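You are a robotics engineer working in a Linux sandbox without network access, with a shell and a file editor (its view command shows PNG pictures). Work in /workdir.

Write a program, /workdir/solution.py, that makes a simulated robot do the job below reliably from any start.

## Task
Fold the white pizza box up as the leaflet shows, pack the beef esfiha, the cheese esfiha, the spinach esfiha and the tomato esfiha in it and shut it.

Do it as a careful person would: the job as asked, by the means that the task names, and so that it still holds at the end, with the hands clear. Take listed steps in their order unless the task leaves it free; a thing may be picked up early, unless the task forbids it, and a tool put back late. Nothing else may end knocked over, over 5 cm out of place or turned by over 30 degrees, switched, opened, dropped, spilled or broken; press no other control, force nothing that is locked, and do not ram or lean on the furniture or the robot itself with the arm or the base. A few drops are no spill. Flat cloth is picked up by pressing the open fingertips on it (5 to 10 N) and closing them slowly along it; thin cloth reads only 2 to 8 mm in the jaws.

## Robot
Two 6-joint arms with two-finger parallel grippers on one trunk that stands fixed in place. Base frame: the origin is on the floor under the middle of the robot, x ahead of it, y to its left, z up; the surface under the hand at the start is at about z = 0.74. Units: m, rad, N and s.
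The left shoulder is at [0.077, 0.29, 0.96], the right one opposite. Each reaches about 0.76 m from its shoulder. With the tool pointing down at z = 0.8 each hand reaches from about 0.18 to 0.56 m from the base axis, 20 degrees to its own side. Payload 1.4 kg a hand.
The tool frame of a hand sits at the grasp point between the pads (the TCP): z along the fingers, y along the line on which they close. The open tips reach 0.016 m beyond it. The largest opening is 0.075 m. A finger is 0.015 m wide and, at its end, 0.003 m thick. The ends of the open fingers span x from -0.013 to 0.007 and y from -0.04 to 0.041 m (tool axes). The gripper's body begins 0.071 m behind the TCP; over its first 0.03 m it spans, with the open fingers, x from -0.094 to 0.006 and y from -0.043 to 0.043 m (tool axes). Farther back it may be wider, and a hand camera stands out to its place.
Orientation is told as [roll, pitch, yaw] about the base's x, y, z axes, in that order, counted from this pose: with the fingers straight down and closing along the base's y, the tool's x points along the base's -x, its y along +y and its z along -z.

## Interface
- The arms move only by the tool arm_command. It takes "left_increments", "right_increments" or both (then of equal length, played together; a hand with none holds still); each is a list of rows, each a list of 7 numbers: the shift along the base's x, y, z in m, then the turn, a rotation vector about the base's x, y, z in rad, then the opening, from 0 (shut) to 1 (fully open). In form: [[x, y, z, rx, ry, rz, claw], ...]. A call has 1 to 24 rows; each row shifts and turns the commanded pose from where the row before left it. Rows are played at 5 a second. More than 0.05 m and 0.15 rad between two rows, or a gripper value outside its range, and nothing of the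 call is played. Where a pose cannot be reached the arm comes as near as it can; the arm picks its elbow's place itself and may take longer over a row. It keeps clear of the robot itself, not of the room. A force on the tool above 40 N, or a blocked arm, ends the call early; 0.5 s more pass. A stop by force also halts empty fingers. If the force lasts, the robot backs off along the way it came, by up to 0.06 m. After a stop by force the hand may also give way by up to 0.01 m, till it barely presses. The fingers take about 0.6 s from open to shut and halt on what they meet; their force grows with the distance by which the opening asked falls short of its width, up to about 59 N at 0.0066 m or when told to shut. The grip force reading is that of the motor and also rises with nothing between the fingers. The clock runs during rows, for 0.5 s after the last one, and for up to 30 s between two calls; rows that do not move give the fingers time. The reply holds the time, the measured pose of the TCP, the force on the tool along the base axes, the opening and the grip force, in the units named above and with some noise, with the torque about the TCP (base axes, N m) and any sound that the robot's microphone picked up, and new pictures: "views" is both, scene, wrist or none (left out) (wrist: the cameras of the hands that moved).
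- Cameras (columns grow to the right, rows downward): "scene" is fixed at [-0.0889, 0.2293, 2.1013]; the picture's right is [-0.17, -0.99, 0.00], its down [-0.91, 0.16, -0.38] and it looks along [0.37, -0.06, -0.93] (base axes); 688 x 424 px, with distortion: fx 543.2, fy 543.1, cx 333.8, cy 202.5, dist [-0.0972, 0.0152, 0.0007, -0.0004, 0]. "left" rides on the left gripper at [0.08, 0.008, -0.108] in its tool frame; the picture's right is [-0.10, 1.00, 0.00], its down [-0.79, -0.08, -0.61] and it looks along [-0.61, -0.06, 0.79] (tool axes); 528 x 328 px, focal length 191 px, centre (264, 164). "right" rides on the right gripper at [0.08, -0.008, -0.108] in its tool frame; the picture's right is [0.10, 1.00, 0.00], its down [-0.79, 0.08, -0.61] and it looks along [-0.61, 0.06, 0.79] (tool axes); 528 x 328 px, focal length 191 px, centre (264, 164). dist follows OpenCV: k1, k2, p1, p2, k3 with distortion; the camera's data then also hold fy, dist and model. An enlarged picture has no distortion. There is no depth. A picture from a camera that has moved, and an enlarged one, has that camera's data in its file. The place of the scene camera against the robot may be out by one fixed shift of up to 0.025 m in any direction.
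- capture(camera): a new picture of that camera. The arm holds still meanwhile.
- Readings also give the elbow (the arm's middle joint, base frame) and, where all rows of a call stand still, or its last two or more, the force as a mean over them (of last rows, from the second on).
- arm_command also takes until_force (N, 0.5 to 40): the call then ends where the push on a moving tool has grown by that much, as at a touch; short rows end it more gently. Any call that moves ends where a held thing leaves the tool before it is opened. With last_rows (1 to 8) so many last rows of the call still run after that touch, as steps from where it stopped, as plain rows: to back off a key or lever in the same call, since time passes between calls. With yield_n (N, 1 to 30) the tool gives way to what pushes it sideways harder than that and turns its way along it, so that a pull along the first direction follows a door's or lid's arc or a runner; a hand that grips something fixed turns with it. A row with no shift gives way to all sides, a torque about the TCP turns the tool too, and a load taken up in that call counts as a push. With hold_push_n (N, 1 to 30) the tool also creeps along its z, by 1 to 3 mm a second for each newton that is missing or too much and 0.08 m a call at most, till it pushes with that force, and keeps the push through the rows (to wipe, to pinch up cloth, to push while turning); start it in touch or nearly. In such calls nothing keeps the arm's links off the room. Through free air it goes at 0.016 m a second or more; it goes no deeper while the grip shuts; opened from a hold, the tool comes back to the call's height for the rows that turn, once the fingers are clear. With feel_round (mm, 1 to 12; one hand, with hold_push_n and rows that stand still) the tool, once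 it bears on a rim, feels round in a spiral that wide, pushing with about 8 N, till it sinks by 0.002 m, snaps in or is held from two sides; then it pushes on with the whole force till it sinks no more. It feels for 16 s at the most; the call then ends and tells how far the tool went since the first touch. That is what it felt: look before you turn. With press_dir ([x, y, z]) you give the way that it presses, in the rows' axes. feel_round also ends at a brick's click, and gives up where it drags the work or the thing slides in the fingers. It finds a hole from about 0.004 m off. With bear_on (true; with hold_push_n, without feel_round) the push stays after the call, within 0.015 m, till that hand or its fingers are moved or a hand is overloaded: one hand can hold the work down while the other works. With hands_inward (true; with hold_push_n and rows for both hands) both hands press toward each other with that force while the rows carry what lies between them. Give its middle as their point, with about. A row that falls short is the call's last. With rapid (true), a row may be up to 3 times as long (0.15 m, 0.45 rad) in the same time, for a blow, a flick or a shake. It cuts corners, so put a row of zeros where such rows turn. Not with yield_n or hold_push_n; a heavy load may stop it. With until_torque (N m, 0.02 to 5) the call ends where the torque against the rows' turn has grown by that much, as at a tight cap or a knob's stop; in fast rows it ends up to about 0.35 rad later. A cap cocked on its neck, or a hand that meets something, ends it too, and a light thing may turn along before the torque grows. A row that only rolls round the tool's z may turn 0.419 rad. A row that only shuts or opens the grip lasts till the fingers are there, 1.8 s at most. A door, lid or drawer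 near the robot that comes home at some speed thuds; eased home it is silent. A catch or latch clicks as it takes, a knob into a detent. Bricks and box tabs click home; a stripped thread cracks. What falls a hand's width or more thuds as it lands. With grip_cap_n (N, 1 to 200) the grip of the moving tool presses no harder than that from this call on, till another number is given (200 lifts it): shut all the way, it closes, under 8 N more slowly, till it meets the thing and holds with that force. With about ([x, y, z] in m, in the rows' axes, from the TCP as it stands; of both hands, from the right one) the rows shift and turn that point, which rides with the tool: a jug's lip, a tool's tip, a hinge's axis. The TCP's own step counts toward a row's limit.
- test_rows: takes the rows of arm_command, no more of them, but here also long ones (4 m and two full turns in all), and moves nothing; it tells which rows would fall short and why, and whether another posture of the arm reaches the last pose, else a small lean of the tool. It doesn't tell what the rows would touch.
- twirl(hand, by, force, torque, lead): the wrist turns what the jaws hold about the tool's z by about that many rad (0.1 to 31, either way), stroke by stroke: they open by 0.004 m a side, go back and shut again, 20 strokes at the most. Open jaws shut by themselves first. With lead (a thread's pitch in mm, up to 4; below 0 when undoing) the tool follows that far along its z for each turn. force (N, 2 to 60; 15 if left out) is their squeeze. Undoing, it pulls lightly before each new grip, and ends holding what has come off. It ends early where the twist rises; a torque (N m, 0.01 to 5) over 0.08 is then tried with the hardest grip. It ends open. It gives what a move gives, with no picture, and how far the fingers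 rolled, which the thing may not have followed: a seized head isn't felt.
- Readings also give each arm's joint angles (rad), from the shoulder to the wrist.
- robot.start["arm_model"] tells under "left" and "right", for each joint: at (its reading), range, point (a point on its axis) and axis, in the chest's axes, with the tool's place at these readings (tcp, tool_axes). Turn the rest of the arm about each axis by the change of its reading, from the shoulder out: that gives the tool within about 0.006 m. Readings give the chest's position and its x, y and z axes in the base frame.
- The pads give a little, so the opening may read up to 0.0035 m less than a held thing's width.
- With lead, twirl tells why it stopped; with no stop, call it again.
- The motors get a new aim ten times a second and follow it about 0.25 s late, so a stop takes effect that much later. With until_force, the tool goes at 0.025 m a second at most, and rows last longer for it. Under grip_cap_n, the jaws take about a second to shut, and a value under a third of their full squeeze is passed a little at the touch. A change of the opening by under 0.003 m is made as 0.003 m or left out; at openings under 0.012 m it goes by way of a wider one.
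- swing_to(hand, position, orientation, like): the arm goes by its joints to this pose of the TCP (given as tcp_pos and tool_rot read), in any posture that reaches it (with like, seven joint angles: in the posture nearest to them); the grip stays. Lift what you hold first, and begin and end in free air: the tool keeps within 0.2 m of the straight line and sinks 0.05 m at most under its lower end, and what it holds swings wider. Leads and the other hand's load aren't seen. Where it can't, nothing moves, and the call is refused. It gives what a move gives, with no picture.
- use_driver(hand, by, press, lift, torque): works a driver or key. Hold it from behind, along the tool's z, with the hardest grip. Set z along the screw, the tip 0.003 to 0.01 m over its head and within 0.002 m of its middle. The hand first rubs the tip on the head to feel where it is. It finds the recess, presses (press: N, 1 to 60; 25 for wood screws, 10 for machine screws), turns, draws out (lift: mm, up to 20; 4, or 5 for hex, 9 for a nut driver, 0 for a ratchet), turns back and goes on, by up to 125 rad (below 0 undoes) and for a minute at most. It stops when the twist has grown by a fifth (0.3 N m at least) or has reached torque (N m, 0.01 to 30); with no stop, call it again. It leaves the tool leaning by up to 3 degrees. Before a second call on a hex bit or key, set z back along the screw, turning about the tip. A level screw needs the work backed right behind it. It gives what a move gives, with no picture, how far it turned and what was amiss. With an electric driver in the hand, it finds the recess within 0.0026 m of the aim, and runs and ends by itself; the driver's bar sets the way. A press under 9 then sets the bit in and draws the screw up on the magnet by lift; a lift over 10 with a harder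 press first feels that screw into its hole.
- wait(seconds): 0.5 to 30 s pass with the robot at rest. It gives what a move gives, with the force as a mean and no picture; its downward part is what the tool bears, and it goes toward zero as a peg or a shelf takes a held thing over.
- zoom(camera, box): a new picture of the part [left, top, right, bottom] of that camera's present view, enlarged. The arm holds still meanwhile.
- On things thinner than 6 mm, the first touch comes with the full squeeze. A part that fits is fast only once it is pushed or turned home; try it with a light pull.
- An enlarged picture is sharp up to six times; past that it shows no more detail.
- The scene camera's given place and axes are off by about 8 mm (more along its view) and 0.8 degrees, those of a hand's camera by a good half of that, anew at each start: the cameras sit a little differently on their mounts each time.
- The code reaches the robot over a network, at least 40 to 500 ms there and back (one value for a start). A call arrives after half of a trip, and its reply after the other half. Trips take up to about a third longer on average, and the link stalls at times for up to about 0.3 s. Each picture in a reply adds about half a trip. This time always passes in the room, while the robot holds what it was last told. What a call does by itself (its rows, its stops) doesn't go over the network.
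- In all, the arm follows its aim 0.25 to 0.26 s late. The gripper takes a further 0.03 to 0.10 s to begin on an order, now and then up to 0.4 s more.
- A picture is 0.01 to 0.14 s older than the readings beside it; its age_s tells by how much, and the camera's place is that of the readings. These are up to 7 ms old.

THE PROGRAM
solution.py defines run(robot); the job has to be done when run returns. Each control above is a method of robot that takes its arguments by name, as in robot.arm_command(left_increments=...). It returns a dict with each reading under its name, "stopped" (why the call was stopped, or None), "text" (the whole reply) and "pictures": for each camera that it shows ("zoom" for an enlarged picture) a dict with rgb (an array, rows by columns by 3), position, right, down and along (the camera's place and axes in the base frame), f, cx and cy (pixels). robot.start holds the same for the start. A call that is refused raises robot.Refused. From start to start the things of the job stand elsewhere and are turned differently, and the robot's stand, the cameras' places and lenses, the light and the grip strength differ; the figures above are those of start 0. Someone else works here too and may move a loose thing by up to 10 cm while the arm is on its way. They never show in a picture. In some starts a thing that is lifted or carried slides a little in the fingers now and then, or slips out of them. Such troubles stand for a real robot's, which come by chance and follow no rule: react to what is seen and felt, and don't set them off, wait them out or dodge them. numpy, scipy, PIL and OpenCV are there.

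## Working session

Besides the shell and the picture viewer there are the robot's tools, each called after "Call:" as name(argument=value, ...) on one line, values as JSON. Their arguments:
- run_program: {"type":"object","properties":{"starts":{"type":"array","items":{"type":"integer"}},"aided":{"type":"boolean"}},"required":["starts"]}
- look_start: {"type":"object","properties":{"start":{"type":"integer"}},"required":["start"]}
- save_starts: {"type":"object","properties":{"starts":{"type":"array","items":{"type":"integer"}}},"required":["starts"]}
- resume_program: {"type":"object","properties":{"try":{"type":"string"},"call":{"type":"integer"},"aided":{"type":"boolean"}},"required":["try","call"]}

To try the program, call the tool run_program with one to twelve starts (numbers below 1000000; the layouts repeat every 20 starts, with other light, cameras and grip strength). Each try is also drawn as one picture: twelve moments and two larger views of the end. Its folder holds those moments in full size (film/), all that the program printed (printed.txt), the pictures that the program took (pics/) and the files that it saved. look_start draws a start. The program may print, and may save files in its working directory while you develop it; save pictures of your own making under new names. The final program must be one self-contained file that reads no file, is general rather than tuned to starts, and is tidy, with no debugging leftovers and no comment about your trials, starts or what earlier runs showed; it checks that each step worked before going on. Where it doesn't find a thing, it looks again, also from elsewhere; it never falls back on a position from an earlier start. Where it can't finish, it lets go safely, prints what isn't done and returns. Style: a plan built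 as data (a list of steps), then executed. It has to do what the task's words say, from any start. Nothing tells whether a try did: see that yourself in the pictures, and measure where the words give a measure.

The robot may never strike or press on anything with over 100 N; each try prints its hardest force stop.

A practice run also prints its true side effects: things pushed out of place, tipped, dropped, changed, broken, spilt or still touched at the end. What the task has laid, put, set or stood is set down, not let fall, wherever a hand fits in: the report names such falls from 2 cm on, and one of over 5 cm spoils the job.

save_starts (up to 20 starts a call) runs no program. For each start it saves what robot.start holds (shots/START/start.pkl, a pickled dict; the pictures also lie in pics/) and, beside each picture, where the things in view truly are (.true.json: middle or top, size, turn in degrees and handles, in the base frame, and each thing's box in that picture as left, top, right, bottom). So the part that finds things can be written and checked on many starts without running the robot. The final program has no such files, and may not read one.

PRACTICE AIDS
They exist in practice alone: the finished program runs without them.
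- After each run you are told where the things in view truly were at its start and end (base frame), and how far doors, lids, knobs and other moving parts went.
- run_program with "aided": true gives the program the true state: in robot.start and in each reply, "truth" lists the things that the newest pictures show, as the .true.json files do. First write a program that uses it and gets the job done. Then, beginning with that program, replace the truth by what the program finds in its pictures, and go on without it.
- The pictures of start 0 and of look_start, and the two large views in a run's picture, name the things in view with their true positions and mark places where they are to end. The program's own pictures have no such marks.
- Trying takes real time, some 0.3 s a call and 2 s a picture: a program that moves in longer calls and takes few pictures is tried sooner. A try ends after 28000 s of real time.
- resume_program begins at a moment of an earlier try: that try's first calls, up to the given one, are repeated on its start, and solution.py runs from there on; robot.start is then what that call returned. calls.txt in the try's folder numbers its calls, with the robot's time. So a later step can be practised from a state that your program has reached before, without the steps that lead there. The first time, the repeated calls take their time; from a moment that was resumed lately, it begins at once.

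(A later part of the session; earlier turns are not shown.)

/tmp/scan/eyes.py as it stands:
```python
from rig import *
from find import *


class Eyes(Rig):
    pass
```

```bash
cd /workdir/dev; cat model.py vis.py
```

```text
from kin import *

TABLE = 0.74
CARD = 0.003
RING = vec(0, .2361, 0)


def _panels():
    """The die-cut in mm: name -> (parent, hinge point, hinge axis, outline). u across, v toward the lid."""
    def both(half):
        return half + [(-u, v) for u, v in half[::-1]]
    P = {
        'base': (None, (0, 0), (1, 0), both([(91.5, -96.6), (91.5, 96.6)])),
        'front': ('base', (0, -96.6), (-1, 0), both([(91.6, -144.5), (91.6, -96.6)])),
        'top': ('front', (0, -144.5), (-1, 0), both([(88.5, -151.4), (88.5, -144.5)])),
        'inner': ('top', (0, -151.4), (-1, 0), both([(33, -197), (35, -200), (65.5, -200), (67.5, -197), (85.8, -197), (88.5, -151.4)])),
        'back': ('base', (0, 96.6), (1, 0), both([(90.4, 96.6), (90.4, 144.7)])),
        'lid': ('back', (0, 144.7), (1, 0), both([(87, 144.7), (87, 327.5)])),
        'flap': ('lid', (0, 327.5), (1, 0), both([(82, 327.5), (70.6, 366.7)])),
    }
    for s, tag in ((-1, 'N'), (1, 'F')):
        def side(pts):
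            return [(s * u, v) for u, v in pts][::s]
        P['side' + tag] = ('base', (s * 91.5, 0), (0, -s), side([(91.5, -93.3), (139.2, -93.3), (139.2, 93.3), (91.5, 93.3)]))
        P['fear' + tag] = ('side' + tag, (s * 116, -93.2), (-1, 0), side([(94.3, -152.8), (127, -152.8), (137.3, -133), (137.3, -93.2), (94.3, -93.2)]))
        P['bear' + tag] = ('side' + tag, (s * 116, 93.2), (1, 0), side([(94.3, 93.2), (137.3, 93.2), (137.3, 128.4), (127.2, 148.4), (94.3, 148.4)]))
        P['wing' + tag] = ('lid', (s * 87, 236), (0, -s), side([(87, 150.8), (94.5, 152.2), (103, 157.8), (110.7, 166.9), (119, 179.3), (126.6, 194), (126.6, 304.5), (87, 320)]))
    return {k: (p, vec(*h, 0) / 1000, vec(*a, 0), np.array(o, float) / 1000) for k, (p, h, a, o) in P.items()}


PANELS = _panels()
FOLDS = [k for k in PANELS if k != 'base']


def panel_poses(base, angles):
    """Pose of each panel's middle plane (flat coordinates -> world); angles in degrees."""
    out = {'base': base}
    for name in FOLDS:
        parent, point, axis, _ = PANELS[name]
        out[name] = out[parent] @ turn_about(point, axis, np.radians(angles.get(name, 0)))
    return out


def box_pose(x, y, yaw):
    return pose(spin(UP, np.degrees(yaw)), np.stack([x, y, 0 * x + TABLE + CARD / 2], -1))


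def hand_shapes(opening):
    """Convex parts of a hand, in tool coordinates."""
    cuts = [grid((-.006, .007), (0, .002), (.016,)), grid((-.036, .007), (0, .008), (-.014,)),
            np.r_[grid((-.075, .008), (0,), (-.05,)), grid((-.075, -.004), (.035,), (-.055,))], grid((-.094, .008), (0, .035), (-.068,))]
    fingers = [(np.r_[a, b] + [0, opening / 2, 0]) * [1, s, 1] for a, b in zip(cuts, cuts[1:]) for s in (-1, 1)]
    return fingers + [grid((-.094, .008), (-.052, .052), (-.062, -.085)), grid((-.09, -.012), (-.033, .033), (-.085, -.18)),
                      grid((-.02, .08), (-.012, .012), (-.125, -.135)), grid((.065, .11), (-.022, .022), (-.095, -.14))]
from model import *


class View:
    """A picture with its camera; T is the present belief of the camera's pose."""

    def __init__(self, pic, T=None, hidden=None):
        u, _, vt = np.linalg.svd(np.c_[pic['right'], pic['down'], pic['along']])
        self.given = pose(u @ vt, pic['position'])
        self.T = self.given.copy() if T is None else T
        self.f, self.c = float(pic['f']), vec(pic['cx'] - .5, pic['cy'] - .5)
        self.rgb = np.ascontiguousarray(pic['rgb'])
        self.size = vec(*self.rgb.shape[1::-1])
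        if pic.get('dist') is not None:
            K = np.array([[self.f, 0, self.c[0]], [0, pic.get('fy', self.f), self.c[1]], [0, 0, 1]])
            flat = np.array([[self.f, 0, self.c[0]], [0, self.f, self.c[1]], [0, 0, 1]])
            self.rgb = cv2.undistort(self.rgb, K, np.asarray(pic['dist'], float), None, flat)
        self.gray = cv2.GaussianBlur(self.rgb.astype('f4').mean(2), (0, 0), .7) + 25
        self.hidden = np.zeros(self.gray.shape, bool) if hidden is None else hidden
        self._near = None

    def project(self, pts):
        q = apply(inv(self.T), pts)
        return q[..., :2] / np.maximum(q[..., 2:], 1e-3) * self.f + self.c, q[..., 2]

    def rays(self, px):
        d = (np.asarray(px, float) - self.c) / self.f
        return np.concatenate([d, np.ones(d.shape[:-1] + (1,))], -1) @ self.T[:3, :3].T

    def on_level(self, px, z):
        d = self.rays(px)
        return self.T[:3, 3] + d * ((z - self.T[2, 3]) / d[..., 2:])

    def sees(self, px, depth, rim=3):
        ok = (depth > .02) & (px >= rim).all(-1) & (px < self.size - 1 - rim).all(-1)
        i = np.clip(px, 0, self.size - 1).astype(int)
        return ok & ~self.hidden[i[..., 1], i[..., 0]]

    def from_above(self, xs, ys, z):
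        """The picture laid out on a level, a row for each x and a column for each y, and where it shows anything."""
        px, depth = self.project(grid(xs, ys, [z]).reshape(len(xs), -1, 3))
        return cv2.remap(self.rgb.astype('f4'), px.astype('f4'), None, cv2.INTER_LINEAR), self.sees(px, depth)

    def nearness(self):
        """Distance to the nearest edge, for 16 directions of the way from bright to dark."""
        if self._near is None:
            g = np.log(cv2.GaussianBlur(self.gray, (0, 0), .8))
            gx, gy = cv2.Sobel(g, cv2.CV_32F, 1, 0) / 8, cv2.Sobel(g, cv2.CV_32F, 0, 1) / 8
            edge = (cv2.Canny(np.int16(gx * 4000), np.int16(gy * 4000), 50, 110, L2gradient=True) > 0) & ~self.hidden
            way = np.arctan2(-gy, -gx)
            self._near = np.array([cv2.distanceTransform(np.uint8(~(edge & (np.cos(way - a) > .92))), cv2.DIST_L2, 3)
                                   for a in np.arange(16) * np.pi / 8])
        return self._near


def _rim_points(step=.006):
    """Points along the panels' edges, the slots and the lid's printed ring: panel, place, outward direction, and the panel beyond a crease."""
    rows = []
    loops = [(k, p[3], 1) for k, p in PANELS.items()]
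    loops += [('base', vec((a, -92), (b, -92), (b, -87.7), (a, -87.7)) / 1000, -1) for a, b in ((32, 68.2), (-68.2, -32))]
    loops += [('lid', (spin(UP, np.arange(0, 360, 7.2)) @ vec(r, 0, 0))[:, :2] + RING[:2], sign) for r, sign in ((.073, 1), (.077, -1))]
    for name, o, sign in loops:
        nxt = np.roll(o, -1, 0)
        sign *= np.sign((o[:, 0] * nxt[:, 1] - o[:, 1] * nxt[:, 0]).sum())
        kin = [k for k, p in PANELS.items() if p[0] == name or k == PANELS[name][0]]
        for a, b in zip(o, nxt):
            length = np.linalg.norm(b - a)
            n = max(1, int(round(length / step)))
            out = sign * vec((b - a)[1], -(b - a)[0]) / length
            for t in (np.arange(n) + .5) / n if length > .004 else []:
                p = a + t * (b - a)
                beyond = [k for k in kin if inside(PANELS[k][3], p[None] + out * .0008)[0]] + [name]
                rows.append((name, [*p, 0], [*out, 0], beyond[0]))
    return map(np.array, zip(*rows))


def inside(outline, pts):
    a, b = outline, np.roll(outline, -1, 0)
    x, y = pts[:, :1], pts[:, 1:2]
    cross = (a[:, 1] > y) != (b[:, 1] > y)
    at = a[:, 0] + (y - a[:, 1]) * (b[:, 0] - a[:, 0]) / (b[:, 1] - a[:, 1] + 1e-12)
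    return (cross & (x < at)).sum(1) % 2 == 1


RIM_PANEL, RIM_POINT, RIM_OUT, RIM_BEYOND = _rim_points()
RIM_CUT = RIM_PANEL == RIM_BEYOND
RIM_PRINT = np.linalg.norm(RIM_POINT - RING, axis=1) < .08


def lineage(name):
    return [] if name == 'base' else [name] + lineage(PANELS[name][0])


RIM_MOVED_BY = np.array([[k in lineage(n) for k in FOLDS] for n in RIM_PANEL])


def card_along(poses, eye, pts):
    """For the ray from the eye through each point: where (1 = at the point) it meets each panel, or inf."""
    out = np.full((len(pts), len(poses)), np.inf)
    for j, (name, T) in enumerate(poses.items()):
        e, q = apply(inv(T), eye), apply(inv(T), pts)
        t = e[2] / (e[2] - q[:, 2] + 1e-12)
        hit = (t > 0) & inside(PANELS[name][3], e[:2] + t[:, None] * (q[:, :2] - e[:2]))
        out[hit, j] = t[hit]
    return out


def rim_points(base, angles, eye):
    """The card's cut edges, outer creases and print that can be seen from a place: which, where, their direction, and whether nothing lies behind."""
    poses = panel_poses(base, angles)
    P, out, up, next_up = np.zeros((4,) + RIM_POINT.shape)
    own = np.zeros((len(P), len(poses)), bool)
    for j, (name, T) in enumerate(poses.items()):
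        m = RIM_PANEL == name
        P[m], out[m], up[m], next_up[RIM_BEYOND == name] = apply(T, RIM_POINT[m]), RIM_OUT[m] @ T[:3, :3].T, T[:3, 2], T[:3, 2]
        own[:, j] = m | (RIM_BEYOND == name)
    ray = P - eye
    i = np.flatnonzero(RIM_CUT & (~RIM_PRINT | (dot(ray, up) > .03)) | (dot(up, next_up) < .8) & (dot(ray, up) > np.maximum(dot(ray, next_up), 0)))
    ray, out, up, own = ray[i], out[i], up[i], own[i]
    dist = np.linalg.norm(ray, axis=1)
    along = np.cross(up, out) * np.sign(dot(ray, up))[:, None]
    across = np.cross(along, ray)
    across /= np.linalg.norm(across, axis=1)[:, None]
    P = P[i] - up * (CARD / 2 * np.sign(dot(ray, up)))[:, None] + out * .001 * ~RIM_CUT[i, None]
    keep = ~((card_along(poses, eye, P - across * .0005) < 1 - .002 / dist[:, None]) & ~own).any(1)
    gap = (np.where(own, np.inf, card_along(poses, eye, P + across * np.maximum(dist / 64, .004)[:, None])).min(1) - 1) * dist
    keep &= gap > .006
    return [a[keep] for a in (i, P, along, np.isinf(gap) & RIM_CUT[i] | RIM_PRINT[i])]


def rim_in_view(view, base, angles):
    """The card's edges as this view should show them, with how they move with the camera, the box and its folds."""
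    poses, eye = panel_poses(base, angles), view.T[:3, 3]
    rim = rim_points(base, angles, eye)
    px, depth = view.project(rim[1])
    i, P, along, free, px, depth = (a[view.sees(px, depth)] for a in rim + [px, depth])
    R = view.T[:3, :3]
    lens = (R.T[None, :2] - ((px - view.c) / view.f)[:, :, None] * R[:, 2]) * (view.f / depth)[:, None, None]
    along = np.einsum('nij,nj->ni', lens, along)
    normal = along[:, ::-1] * [1, -1] / np.linalg.norm(along, axis=1)[:, None]
    I = np.eye(3)
    moves = [np.broadcast_to(-a, P.shape) for a in I] + [np.cross(P - eye, a) for a in I]
    moves += [np.broadcast_to(a, P.shape) for a in I] + [np.cross(a, P - base[:3, 3]) for a in I]
    for j, name in enumerate(FOLDS):
        T, (_, point, axis, _) = poses[name], PANELS[name]
        moves.append(np.cross(T[:3, :3] @ axis, P - apply(T, point)) * RIM_MOVED_BY[i, j:j + 1])
    return dict(px=px, normal=normal, free=free, panel=RIM_PANEL[i], weight=np.where(RIM_CUT[i], 1, .5), J=lens @ np.stack(moves, -1))


def edge_offsets(view, rim, reach):
    """How far along its normal each rim point finds an edge, and how clear that edge is."""
    s = np.arange(-np.ceil(reach) - 2, np.ceil(reach) + 2.1, .5)
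    n = rim['normal']
    at = rim['px'][:, None, None] + s[:, None, None] * n[:, None, None] + vec(-1.5, 0, 1.5)[:, None] * (n[:, ::-1] * [1, -1])[:, None, None]
    at = at.reshape(len(n), -1, 2).astype('f4')
    line = cv2.remap(view.gray, at, None, cv2.INTER_LINEAR, borderMode=cv2.BORDER_REPLICATE).reshape(len(n), -1, 3).mean(2)
    blind = cv2.remap(np.uint8(view.hidden), at, None, cv2.INTER_NEAREST).reshape(len(n), -1, 3).any(2)
    drop, s = (line[:, :-4] - line[:, 4:]) / line.mean(1, keepdims=True), s[2:-2]
    drop = np.where(rim['free'][:, None], np.maximum(drop, -.4 * drop), np.abs(drop)) * ~blind[:, 2:-2]
    peak = np.zeros_like(drop, bool)
    peak[:, 1:-1] = (drop[:, 1:-1] >= drop[:, :-2]) & (drop[:, 1:-1] > drop[:, 2:])
    best = np.clip((np.sqrt(drop) * peak * np.exp(-(s / reach) ** 2)).argmax(1), 1, len(s) - 2)
    a, b, c = (drop[np.arange(len(n)), best + k] for k in (-1, 0, 1))
    clear = np.clip((b - .02) / .08, 0, 1) * peak[np.arange(len(n)), best]
    return s[best] + .25 * np.clip((a - c) / (a - 2 * b + c - 1e-9), -1, 1), clear


def best_places(view, places, pts, alongs, free, blur, count):
    """The poses, out of many, at which an outline lies best on the view's edges; no two of them alike."""
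    pick = np.linspace(0, len(pts) - 1, 90).astype(int)
    gains = []
    for part in np.array_split(places, len(places) // 4000 + 1):
        px, depth = view.project(apply(part, pts[pick]))
        along = view.project(apply(part, pts[pick] + alongs[pick] * .002))[0] - px
        way = np.round(np.arctan2(-along[..., 0], along[..., 1]) * 8 / np.pi).astype(int) % 16
        x, y = np.moveaxis(np.clip(px, 0, view.size - 1).astype(int), -1, 0)
        near = np.minimum(view.nearness()[way, y, x], np.where(free[pick], np.inf, view.nearness()[way - 8, y, x]))
        gains.append(((.7 - np.minimum(near * depth / view.f / blur, 1)) * view.sees(px, depth)).sum(1))
    gain, best = np.concatenate(gains), []
    for _ in range(count):
        best.append(places[gain.argmax()])
        gain[np.abs((places - best[-1])[:, :2, [0, 3]] / (10, 1)).max((1, 2)) < 1.5 * blur] = -np.inf
    return best


def nudged(T, d):
    return pose(rot(d[3:6]) @ T[:3, :3], T[:3, 3] + d[:3])


class Fit:
    """Fits the cameras' poses, the box's pose and its folds to the edges in some views.
    spread: a square root of the prior covariance; 6 rows a view, 6 for the box, one a fold."""

    def __init__(self, views, base, angles, spread):
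        self.views = views
        self.base0, self.angles0 = base, vec(*[angles.get(k, 0) for k in FOLDS])
        u, s, vt = np.linalg.svd(spread, full_matrices=False)
        self.S, self.basis = (u * s)[:, s > 1e-5], vt[s > 1e-5]
        self.set(np.zeros(self.S.shape[1]))

    def set(self, z):
        self.z, d, n = z, self.S @ z, 6 * len(self.views)
        for i, v in enumerate(self.views):
            v.T = nudged(v.prior, d[6 * i:])
        self.base = nudged(self.base0, d[n:])
        self.angles = dict(zip(FOLDS, self.angles0 + np.degrees(d[n + 6:])))

    def rims(self):
        out, n = [], 6 * len(self.views)
        for i, v in enumerate(self.views):
            rim = rim_in_view(v, self.base, self.angles)
            rim['J'] = rim['J'] @ np.r_[self.S[6 * i:6 * i + 6], self.S[n:]]
            if len(rim['px']):
                out.append((v, rim))
        return out

    def refine(self, reaches=(8, 6, 4, 3, 2.5, 2, 2)):
        for reach in reaches:
            rows, self.found = [], []
            for v, rim in self.rims():
                off, clear = edge_offsets(v, rim, reach)
                rows.append((np.einsum('ni,nij->nj', rim['normal'], rim['J']), off, clear, rim['weight']))
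                self.found.append((v, rim, off, clear))
            if not rows:
                self.score = self.share = 0
                self.cov = np.eye(len(self.z))
                return self
            J, off, clear, weight = (np.concatenate(x) for x in zip(*rows))
            step = np.zeros(len(self.z))
            for scale in (1, .6, .35, .3):
                w = weight * clear / (1 + ((off - J @ step) / (scale * reach)) ** 2) ** 2 / max(1, reach / 2) ** 2
                H = J.T @ (J * w[:, None]) + np.eye(len(step))
                step = np.linalg.solve(H, J.T @ (w * off) - self.z)
            self.set(self.z + step)
        hit = clear * np.exp(-(off - J @ step) ** 2 / 1.5)
        self.share, self.cov = hit @ weight / weight.sum(), np.linalg.inv(H)
        self.score = (hit - .35) @ weight - .5 * self.z @ self.z
        return self

    def search(self, tries=4, seed=0):
        """Random search over the whole spread, then refinement of the best guesses."""
        rng, best = np.random.default_rng(seed), None
        for attempt in range(tries + 1):
            self.set(np.zeros(len(self.z)))
            if attempt:
                zs = rng.normal(size=(1500, len(self.z)))
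                for blur in (14, 10, 7, 5, 4, 3):
                    cost = (zs ** 2).sum(1) / 400
                    rims = self.rims()
                    for v, rim in rims:
                        pick = rng.permutation(len(rim['px']))[:120]
                        at = rim['px'][pick] + np.einsum('nij,sj->sni', rim['J'][pick], zs - self.z, optimize=True)
                        way = np.round(np.arctan2(*rim['normal'][pick].T[::-1]) * 8 / np.pi).astype(int) % 16
                        x, y = np.clip(at, 0, v.size - 1).astype(int).transpose(2, 0, 1)
                        d = v.nearness()[way, y, x]
                        d = np.where(rim['free'][pick], d, np.minimum(d, v.nearness()[(way + 8) % 16, y, x]))
                        miss = np.where(v.sees(at, np.ones(x.shape), 0), np.minimum(d / blur, 1), .75)
                        cost += miss.mean(1) * len(rim['px']) / sum(len(r['px']) for _, r in rims)
                    top = zs[np.argsort(cost)[:40]]
                    self.set(top[:5].mean(0))
                    zs = top[rng.integers(0, 40, 1500) * rng.integers(0, 40, 1500) // 40]
                    zs = zs + rng.normal(size=(1500, 40)) @ (top - top.mean(0)) * .09 + .03 * rng.normal(size=zs.shape)
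                self.set(top[0])
            self.refine()
            if best is None or self.score > best[0]:
                best = self.score, self.z
        self.set(best[1])
        return self.refine((2,))
```

```bash
cd /workdir/dev; sed -n 1,290p job.py
```

```text
from eyes import *

CREASE = .34
HOPELESS = 30
BRACE = vec(.55, .55, 0)
FLAT = pose(p=UP * CARD / 2)
AHEAD = vec(0, -1, 0)
SPOTS = np.c_[grid((.042, -.042), (.044, -.04)), [CARD] * 4]
INSIDE = (-.055, -.025, 0, .025, .055)


def lowest_tip(R):
    """The corner of the fingertip that comes down first."""
    return TIP + np.clip(-R[..., 2, :1] * .05, -.006, .006) * vec(1, 0, 0)


def edgewise(heading, flip):
    """A hand that lies in the flat card's plane, pointing this way, with a finger on either face."""
    return spin(UP, heading) @ np.c_[(0, 1, 0), UP, (1, 0, 0)] @ spin(UP, 180 * flip)


def free_edge(name, states):
    """In each state, in the box's axes: the middle of a panel's free edge, the way out to it and the way in which it folds."""
    _, hinge, axis, outline = PANELS[name]
    out = np.cross(UP, axis)
    T = np.array([panel_poses(FLAT, state)[name] for state in states])
    reach = ((outline - hinge[:2]) @ out[:2]).max() - (.003 if name == 'inner' else 0)
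    return apply(T, hinge + out * reach), T[:, :3, :3] @ out, T[:, :3, 2]


def outer_face(name, states, reach):
    """In each state, in the box's axes: the place on a panel's outer face this far from its hinge, the way in which it folds and the way out along it."""
    _, hinge, axis, _ = PANELS[name]
    T = np.array([panel_poses(FLAT, state)[name] for state in states])
    along = T[:, :3, :3] @ np.cross(UP, axis)
    return apply(T, hinge - UP * CARD / 2) + along * np.reshape(reach, (-1, 1)), T[:, :3, 2], along


class Grasp:
    """Ways to set a hand across a hinge of the flat card: a place along it, either way round, tilted across it and along it."""

    def __init__(self, name, along, flip, wedge, lean):
        self.name, self.along, self.flip, self.wedge, self.lean = name, *(np.asarray(a)[..., None] for a in (along, flip, wedge, lean))
        self.axis = PANELS[name][2]
        self.out = np.cross(UP, self.axis)

    def attitude(self, wedge, lean=None):
        return spin(self.axis, -wedge) @ spin(self.out, self.lean if lean is None else lean) @ np.c_[-self.axis, self.out, -UP] @ spin(UP, 180 * self.flip)

    def finger(self, outward):
        """The point of a fingertip that lies this far outward from the middle of the jaws."""
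        return lowest_tip(self.attitude(self.wedge)) + ((1 - 2 * self.flip) * outward)[..., None] * vec(0, 1, 0)

    def pushing(self, states, depth, outward=WIDE / 2, wedge=None):
        """Poses in which a fingertip, so deep past the panel's edge, holds it in these states: the outer finger's pad, or the inner one's back."""
        wedge = self.wedge if wedge is None else wedge
        edge, radial, normal = free_edge(self.name, states)
        angle = np.degrees(np.arctan2(radial[:, 2], radial @ self.out) + 1) % 360 - np.degrees(1)
        face = spin(self.axis, np.maximum(angle, 90 - wedge + 11 * (outward <= 0))) @ self.out
        tips = edge - normal * CARD / 2 - np.asarray(depth)[..., None] * face + self.along[..., None] * self.axis
        return placed(self.attitude(wedge), self.finger(outward), tips)

    def level(self):
        return Grasp(self.name, *(a[..., 0] for a in (self.along, self.flip, self.wedge, 0 * self.lean)))


class Hands(Eyes):
    """What the hands can do with the card."""

    def __init__(self, robot):
        super().__init__(robot)
        self.chance, self.failures, self.set_down = np.random.default_rng(0), 0, set()

    def waver(self, n):
        """Chance additions to the cost of n ways, so that a step that has failed is not tried in just the same way again."""
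        return self.chance.random(n) * min(self.failures, 3) * .4

    def holds(self, h, us, vs, force):
        """The ways in which a hand can press on the card where it lies on the table, with their cost."""
        spots = grid(us, vs)
        at = apply(self.world.base, np.c_[spots, np.full(len(spots), CARD / 2)])
        heading = self.heading(h, at.mean(0))
        g = grid(np.arange(-105, 106, 35), (0, 12, 24, 34, 42, 50), (-75, -50, -25, 0, 25, 50, 75))
        g = g[(g[:, 1] > 0) | (g[:, 2] == 0)]
        R = down(heading + g[:, 0], g[:, 1], heading + g[:, 2])
        T = placed(R, lowest_tip(R), at[:, None]).reshape(-1, 4, 4)
        off_middle = (((spots - spots.mean(0)) / (np.ptp(spots, axis=0) / 2)) ** 2).sum(1)
        cost = ((g[:, 1] / 70) ** 2 + (.1 * off_middle + squeeze(at[:, 0] - self.near - .01, .005))[:, None]).ravel()
        cost += squeeze(self.world.chain[h].solve(T)[1], .015)
        keep = np.argsort(cost)[:2500]
        S = self.stance(h, T[keep], 0, force)
        cost = cost[keep] + squeeze(S.reach, .015) / 2 + squeeze(S.body, .012)
        keep = np.argsort(cost)[:1200]
        return S.part(keep), cost[keep]

    def pair(self, h, paths, cost, grip, us, vs, states, push=NONE):
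        """Picks one of a working hand's paths, and a pose for the other hand to hold the card down meanwhile, in line with the push."""
        push = self.world.base[:3, :3] @ push
        forces = np.outer(np.arange(paths.shape[1]) < 2, push)
        S = self.stance(h, paths, grip, forces)
        cost = cost + self.waver(len(cost)) + squeeze(S.reach.min(1), .012) + squeeze(np.minimum(S.body.min(1), self.stance(h, paths[:, 0], grip, -UP * 8).body + .006), .01)
        cost += squeeze(S.gap_to_things(cKDTree(self.others()), tips=1).min(1), .015)
        if push.any():
            J = self.world.chain[h].jacobian(S.q[:, 0], apply(paths[:, 0], TIP) - unit(push) * WIDE / 2)[:, :3]
            lift = (J * J[:, 2:] * (1 / STIFFNESS + FLEX)).sum(-1)
            cost += np.maximum(lift @ unit(push) / lift[:, 2], 0) ** 2
        best = HOPELESS, 0, None
        if cost.min() > HOPELESS:
            return best
        holds, hold_cost = self.holds(other(h), us, vs, -UP * 24 - push * BRACE)
        cloud, crowding = self.cloud(*states), np.full(len(hold_cost), np.nan)
        for i in np.argsort(cost)[:25]:
            total = cost[i] + hold_cost + np.cross(apply(holds.T, TIP) - apply(paths[i, 0], TIP), push)[:, 2] ** 2 + np.nan_to_num(crowding)
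            for some in np.array_split(np.argsort(total), 12):
                if total[some[0]] > best[0] - .03:
                    break
                total[some] += squeeze(holds.part(some).gap_to_arm(S.part(i)), .02)
                new = some[np.isnan(crowding[some]) & (total[some] < best[0])]
                crowding[new] = squeeze(holds.part(new).gap_to_things(cloud), .012)
                total[new] += crowding[new]
                best = min(best, (total[some].min(), i, holds.T[some[total[some].argmin()]]), key=lambda plan: plan[0])
        return best

    def footing(self, grasp):
        """For each way to take a flat panel's edge: whether the finger has the table under it, and whether it has room beside the table."""
        edge = free_edge(grasp.name, [{}])[0] + grasp.along * grasp.axis
        x = apply(self.world.base, edge[:, None] + grid((-.012, .012), (-.012, .012)) @ np.array([grasp.axis, grasp.out]))[..., 0]
        return x.min(1) > self.near + .003, x.max(1) < self.near - .003

    def feel(self, h, T, point, level=TABLE):
        """Lowers a point of the hand onto a level surface to learn how high the hand truly is."""
        W, ch = self.world, self.world.chain[h]
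        lever = ch.jacobian(ch.solve(T)[0], apply(T, point))[2] ** 2
        give, flex = (lever / STIFFNESS).sum(), lever @ FLEX
        T = moved(T, UP * (level + .003 - apply(T, point)[2]))
        for depth in np.arange(0, .014 + 14 * give, max(4 * give, .001)):
            self.go(h, T, force=-UP * depth / give)
            at, read = apply(W.tool(h), point), self.last[h + '_force'][2]
            borne = ((at[2] - level - .003 + depth) / give + read) / 2
            if depth and (borne > 6 and read < 2 * borne - 4 or read > 12):
                too_high = at[2] + max(borne, read) * flex - level
                self.trace('felt', h, point, vec(depth / give, borne, too_high * 1000))
                return W.touched(h, at, too_high, .0005 + 2.5 * flex)
        raise Trouble('the table is not where it was seen')

    def begin(self, h, T, grip, hold, force):
        """Brings a hand to where it starts its work, and has the other one press the card down."""
        self.travel(**{other(h): (moved(hold, UP * .015), 0), h: (T, grip)})
        self.see(h)
        self.hold(other(h), hold, force)
        self.see(h)

    def hold(self, h, T, force):
        self.feel(h, T, lowest_tip(T[:3, :3]), TABLE + CARD)
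        self.play({h: [(T, None, -UP * force * share) for share in (.2, .4, .6, .8, .9, 1)]})
        self.holding[h] = -UP * force, BRACE

    def local(self, h):
        """The true pose of a tool in the box's axes."""
        return inv(self.in_world(np.eye(4))) @ self.tool(h)

    def let_go(self, h, away=UP * .015):
        T, push = self.goal[h], self.push[h]
        self.holding.pop(h, None)
        self.play({h: [(T, None, push * share) for share in (.6, .3, 0)] + [(moved(T, away), None, NONE)]})

    def path(self, poses, forces=NONE, grips=None):
        """Poses and forces, given in the box's axes, as a path to play."""
        poses = self.in_world(poses.reshape(-1, 4, 4))
        return list(zip(poses, np.broadcast_to(grips, len(poses)), np.broadcast_to(forces, (len(poses), 3)) @ self.world.base[:3, :3].T))

    def work(self, h, poses, forces=NONE, grips=None, **kw):
        """Takes a hand through poses and forces given in the box's axes, while the holding hand leans against it."""
        paths = {h: self.path(poses, forces, grips)}
        if other(h) in self.holding:
            force, share = self.holding[other(h)]
            paths[other(h)] = [(self.goal[other(h)], None, force - push * share) for _, _, push in paths[h]]
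        self.play(paths, **kw)

    def prise(self, h, grasp, states, push, lever):
        """Lifts a flat panel: one corner of a fingertip raises its cut edge a little by friction, and the other corner is rolled under it."""
        edge, radial, normal = free_edge(grasp.name, states)
        edge, side = edge - normal * CARD / 2 + grasp.along * grasp.axis, np.sign(grasp.lean)
        corner = TIP + (1 - 2 * grasp.flip) * vec(side[0] * .006, WIDE / 2, 0)
        lifts = np.maximum(CREASE / lever - push * radial[:, 2], 0)

        def poses(at, lean, yaw):
            return placed(spin(UP, side * yaw) @ grasp.attitude(grasp.wedge, side * lean), corner, at)

        def where():
            return apply(self.local(h), corner)
        outside, full = poses(edge[0] + grasp.out * .007, 0, 8)[0], abs(grasp.lean[0])
        self.work(h, moved(outside, UP * .008))
        self.feel(h, self.in_world(outside), corner + (1 - 2 * grasp.flip) * vec(0, .003, 0))
        self.work(h, moved(outside, UP * .0007 - np.outer((0, 3, 7, 7, 7, 7, 7, 7), grasp.out / 1000)), np.outer((0, 0, 0, .2, .4, .6, .8, 1), -grasp.out * push) - UP)
        self.trace('in', h, corner, '')
        legs = [(edge[0] + UP * z, [0], [8], lifts[0] * share) for z, share in ((.003, .2), (.0045, .3), (.005, .3))]
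        legs += [(edge[0] + UP * .005, full * vec(.3, .65, 1, 1, 1), [8, 8, 8, 2, -4], lifts[0] * .3)]
        legs += [(at, [full], [-4], lift) for at, lift in zip(edge[1:], lifts[1:])]
        lag = 0
        for at, lean, yaw, lift in legs:
            self.work(h, poses(at + UP * lag, vec(*lean), vec(*yaw)), UP * lift - grasp.out * push)
            miss = where() - at
            self.trace('prise', h, corner, np.round(miss * 1000, 1))
            lag = np.clip(lag - .8 * miss[2], -.006, .015)
            if miss @ grasp.out < -.02:
                self.work(h, poses(at + UP * .03, full, 0))
                raise Trouble('the edge slipped off the finger')

    def scoop(self, h, grasp, states, push, lever):
        """Lifts a flat panel that overhangs the table, with a finger's pad under its edge."""
        poses, radial = grasp.level().pushing(states, .009), free_edge(grasp.name, states)[1]
        lifts = np.maximum(CREASE / lever - push * radial[:, 2], 0)
        self.work(h, moved(poses[0], np.outer((10, 10, 3, 0, 0, 0, 0, 0), grasp.out / 1000) + np.outer((.02, 0, 0, 0, 0, 0, 0, 0), UP)), np.outer((0, 0, 0, .2, .4, .6, .8, 1), -grasp.out * push))
        self.work(h, poses, np.outer(lifts, UP) - grasp.out * push)
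        self.trace('scoop', h, TIP, np.round((self.local(h) - poses[-1])[:3, 3] * 1000))

    def trace(self, *a):
        pass


class Job(Hands):
    def fold_over(self, name, most, dwell, alongs, vs, hands):
        """Gets under a flat panel's edge and holds the panel so far over, and for so long, that it springs back to upright."""
        W, lever = self.world, np.ptp(PANELS[name][3][:, 0])
        flat, g = W.angles[name] < 10, grid(alongs, (0, 1), (5, 10, 15), (-15, 15))
        on_table, overhangs = self.footing(Grasp(name, *g.T))
        cost = .3 * (g[:, 0] / .1) ** 2 + ((g[:, 2] - 12) / 20) ** 2 + HOPELESS * (flat & ~on_table & ~overhangs)
        g[:, 2] += 12 * overhangs
        angles = np.linspace(max(W.angles[name] - 8, 12), most, 24)
        states = [{name: a} for a in angles]
        depth, grips = np.interp(angles, (12, 45), (.005, lever / 4)), np.interp(angles, (30, 90), (WIDE, .026))
        ways = Grasp(name, *g.T)
        first = ways.level().pushing([{}] if flat else states[:1], 0 if flat else depth[0])
        paths = self.in_world(np.concatenate([first, ways.pushing(states, depth, grips / 2)[:, [0, 5, 10, 15, 20, 23]]], 1))
        plans = [(*self.pair(h, paths, cost, .05, ways.out[0] * vec(-.005, .01, .025), vs, states[12::5], -ways.out * 13 * flat), h) for h in hands]
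        cost, i, hold, h = min(plans, key=lambda plan: plan[0])
        yield cost
        self.trace('plan', None, None, (h, [round(float(p[0]), 2) for p in plans], g[i] * (1000, 1, 1, 1), apply(inv(W.base) @ hold, TIP)[:2] * 1000))
        grasp, cracking = Grasp(name, *g[i]), [{name: a} for a in (0, 11, 17, 24, 31, 37)]
        self.begin(h, moved(paths[i, 0], W.base[:3, :3] @ grasp.out * .008 + UP * .035), WIDE, hold, 26)
        if flat:
            (self.scoop if overhangs[i] else self.prise)(h, grasp, cracking, 13, lever)
            self.work(h, moved(self.local(h), np.outer((0, 0, 0, .012), grasp.out)), np.outer((.6, .3, 0, 0), -grasp.out * 13))
        _, radial, normal = free_edge(name, states)
        poses = grasp.pushing(states, depth, grips / 2)
        forces = normal * np.interp(angles - angles[0], (0, 18), (0, 1))[:, None] * np.interp(angles, (130, 150), (7, 11))[:, None]
        forces -= radial * np.interp(angles, (12, 20, 60), (0, 4, 0))[:, None] * flat
        self.work(h, moved(poses[0], grasp.out * .01 - UP * .002))
        self.work(h, poses, forces, grips)
        self.trace('over', h, grasp.finger(vec(grips[-1] / 2))[0], '')
        self.call('wait', seconds=dwell)
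        self.trace('over', h, grasp.finger(vec(grips[-1] / 2))[0], '')
        back = np.flatnonzero(angles > 62)[::-1]
        self.work(h, poses[back], forces[back] * np.linspace(1, 0, len(back))[:, None], grips[back])
        self.work(h, moved(poses[back[-1]], UP * .035))
        self.let_go(other(h))
        W.doubt(**{k: (-16, 8) for k in FOLDS if PANELS[k][0] == name})

    def raise_side(self, name):
        return self.fold_over(name, 150, 8, (-.05, -.025, 0, .025, .05), (-.06, -.03, 0, .03, .06), HANDS)

    def crease_wing(self, name):
        return self.fold_over(name, 160, 1, np.sign(PANELS[name][1][0]) * vec(.025, .01, -.01, -.03), (.175, .19, .205, .22, .24), ['left'])

    def slide(self, target):
        """Takes the box by a standing wall and slides it to a new place."""
        W, grasps, cost = self.world, [], []
        g = grid((0, 1), (-.04, 0, .04), (-40, -20, 0, 20, 40))
        for name in self.standing():
            R = Grasp(name, *g.T[[1, 0]], 0 * g[:, 0], g[:, 2]).attitude(np.zeros((len(g), 1)))[:, 0]
            middle, inward, _ = outer_face(name, [W.angles], .023)
            grasps += list(placed(R, TIP, middle + inward * (.005 if name == 'front' else .0015) + g[:, 1:2] * PANELS[name][2]))
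            cost += list((g[:, 2] / 60) ** 2 + (g[:, 1] / .1) ** 2)
        grasps, cloud = np.array(grasps), self.cloud(leave=('front', 'top', 'inner', 'sideN', 'sideF'))
        paths, best = self.in_world(self.way_to(target) @ grasps[:, None]), (np.inf,)
        for h in HANDS:
            S = self.stance(h, np.concatenate([paths, moved(paths[:, [0, -1]], UP * .05)], 1), .04)
            total = cost + squeeze(S.reach.min(1), .02) + squeeze(S.body.min(1), .02) + squeeze(S.gap_to_things(cKDTree(self.others())).min(1), .015)
            total += squeeze(self.stance(h, paths[:, 0], .04).gap_to_things(cloud), .008) + self.waver(len(total))
            best = min(best, (total.min(), total.argmin(), h))
        cost, i, h = best
        yield cost
        wall = self.standing()[i // len(g)]
        self.trace('plan', None, None, (round(cost, 2), h, wall, g[i % len(g)]))
        self.travel(**{other(h): (PARK[other(h)], None), h: (moved(paths[i, 0], UP * .045), .04)})
        self.see(h)
        self.work(h, grasps[[i] * 2])
        self.work(h, grasps[[i] * 6], grips=0, grip_cap_n=25)
        self.trace('pinched', h, TIP, self.last[h + '_opening'] * 1000)
```

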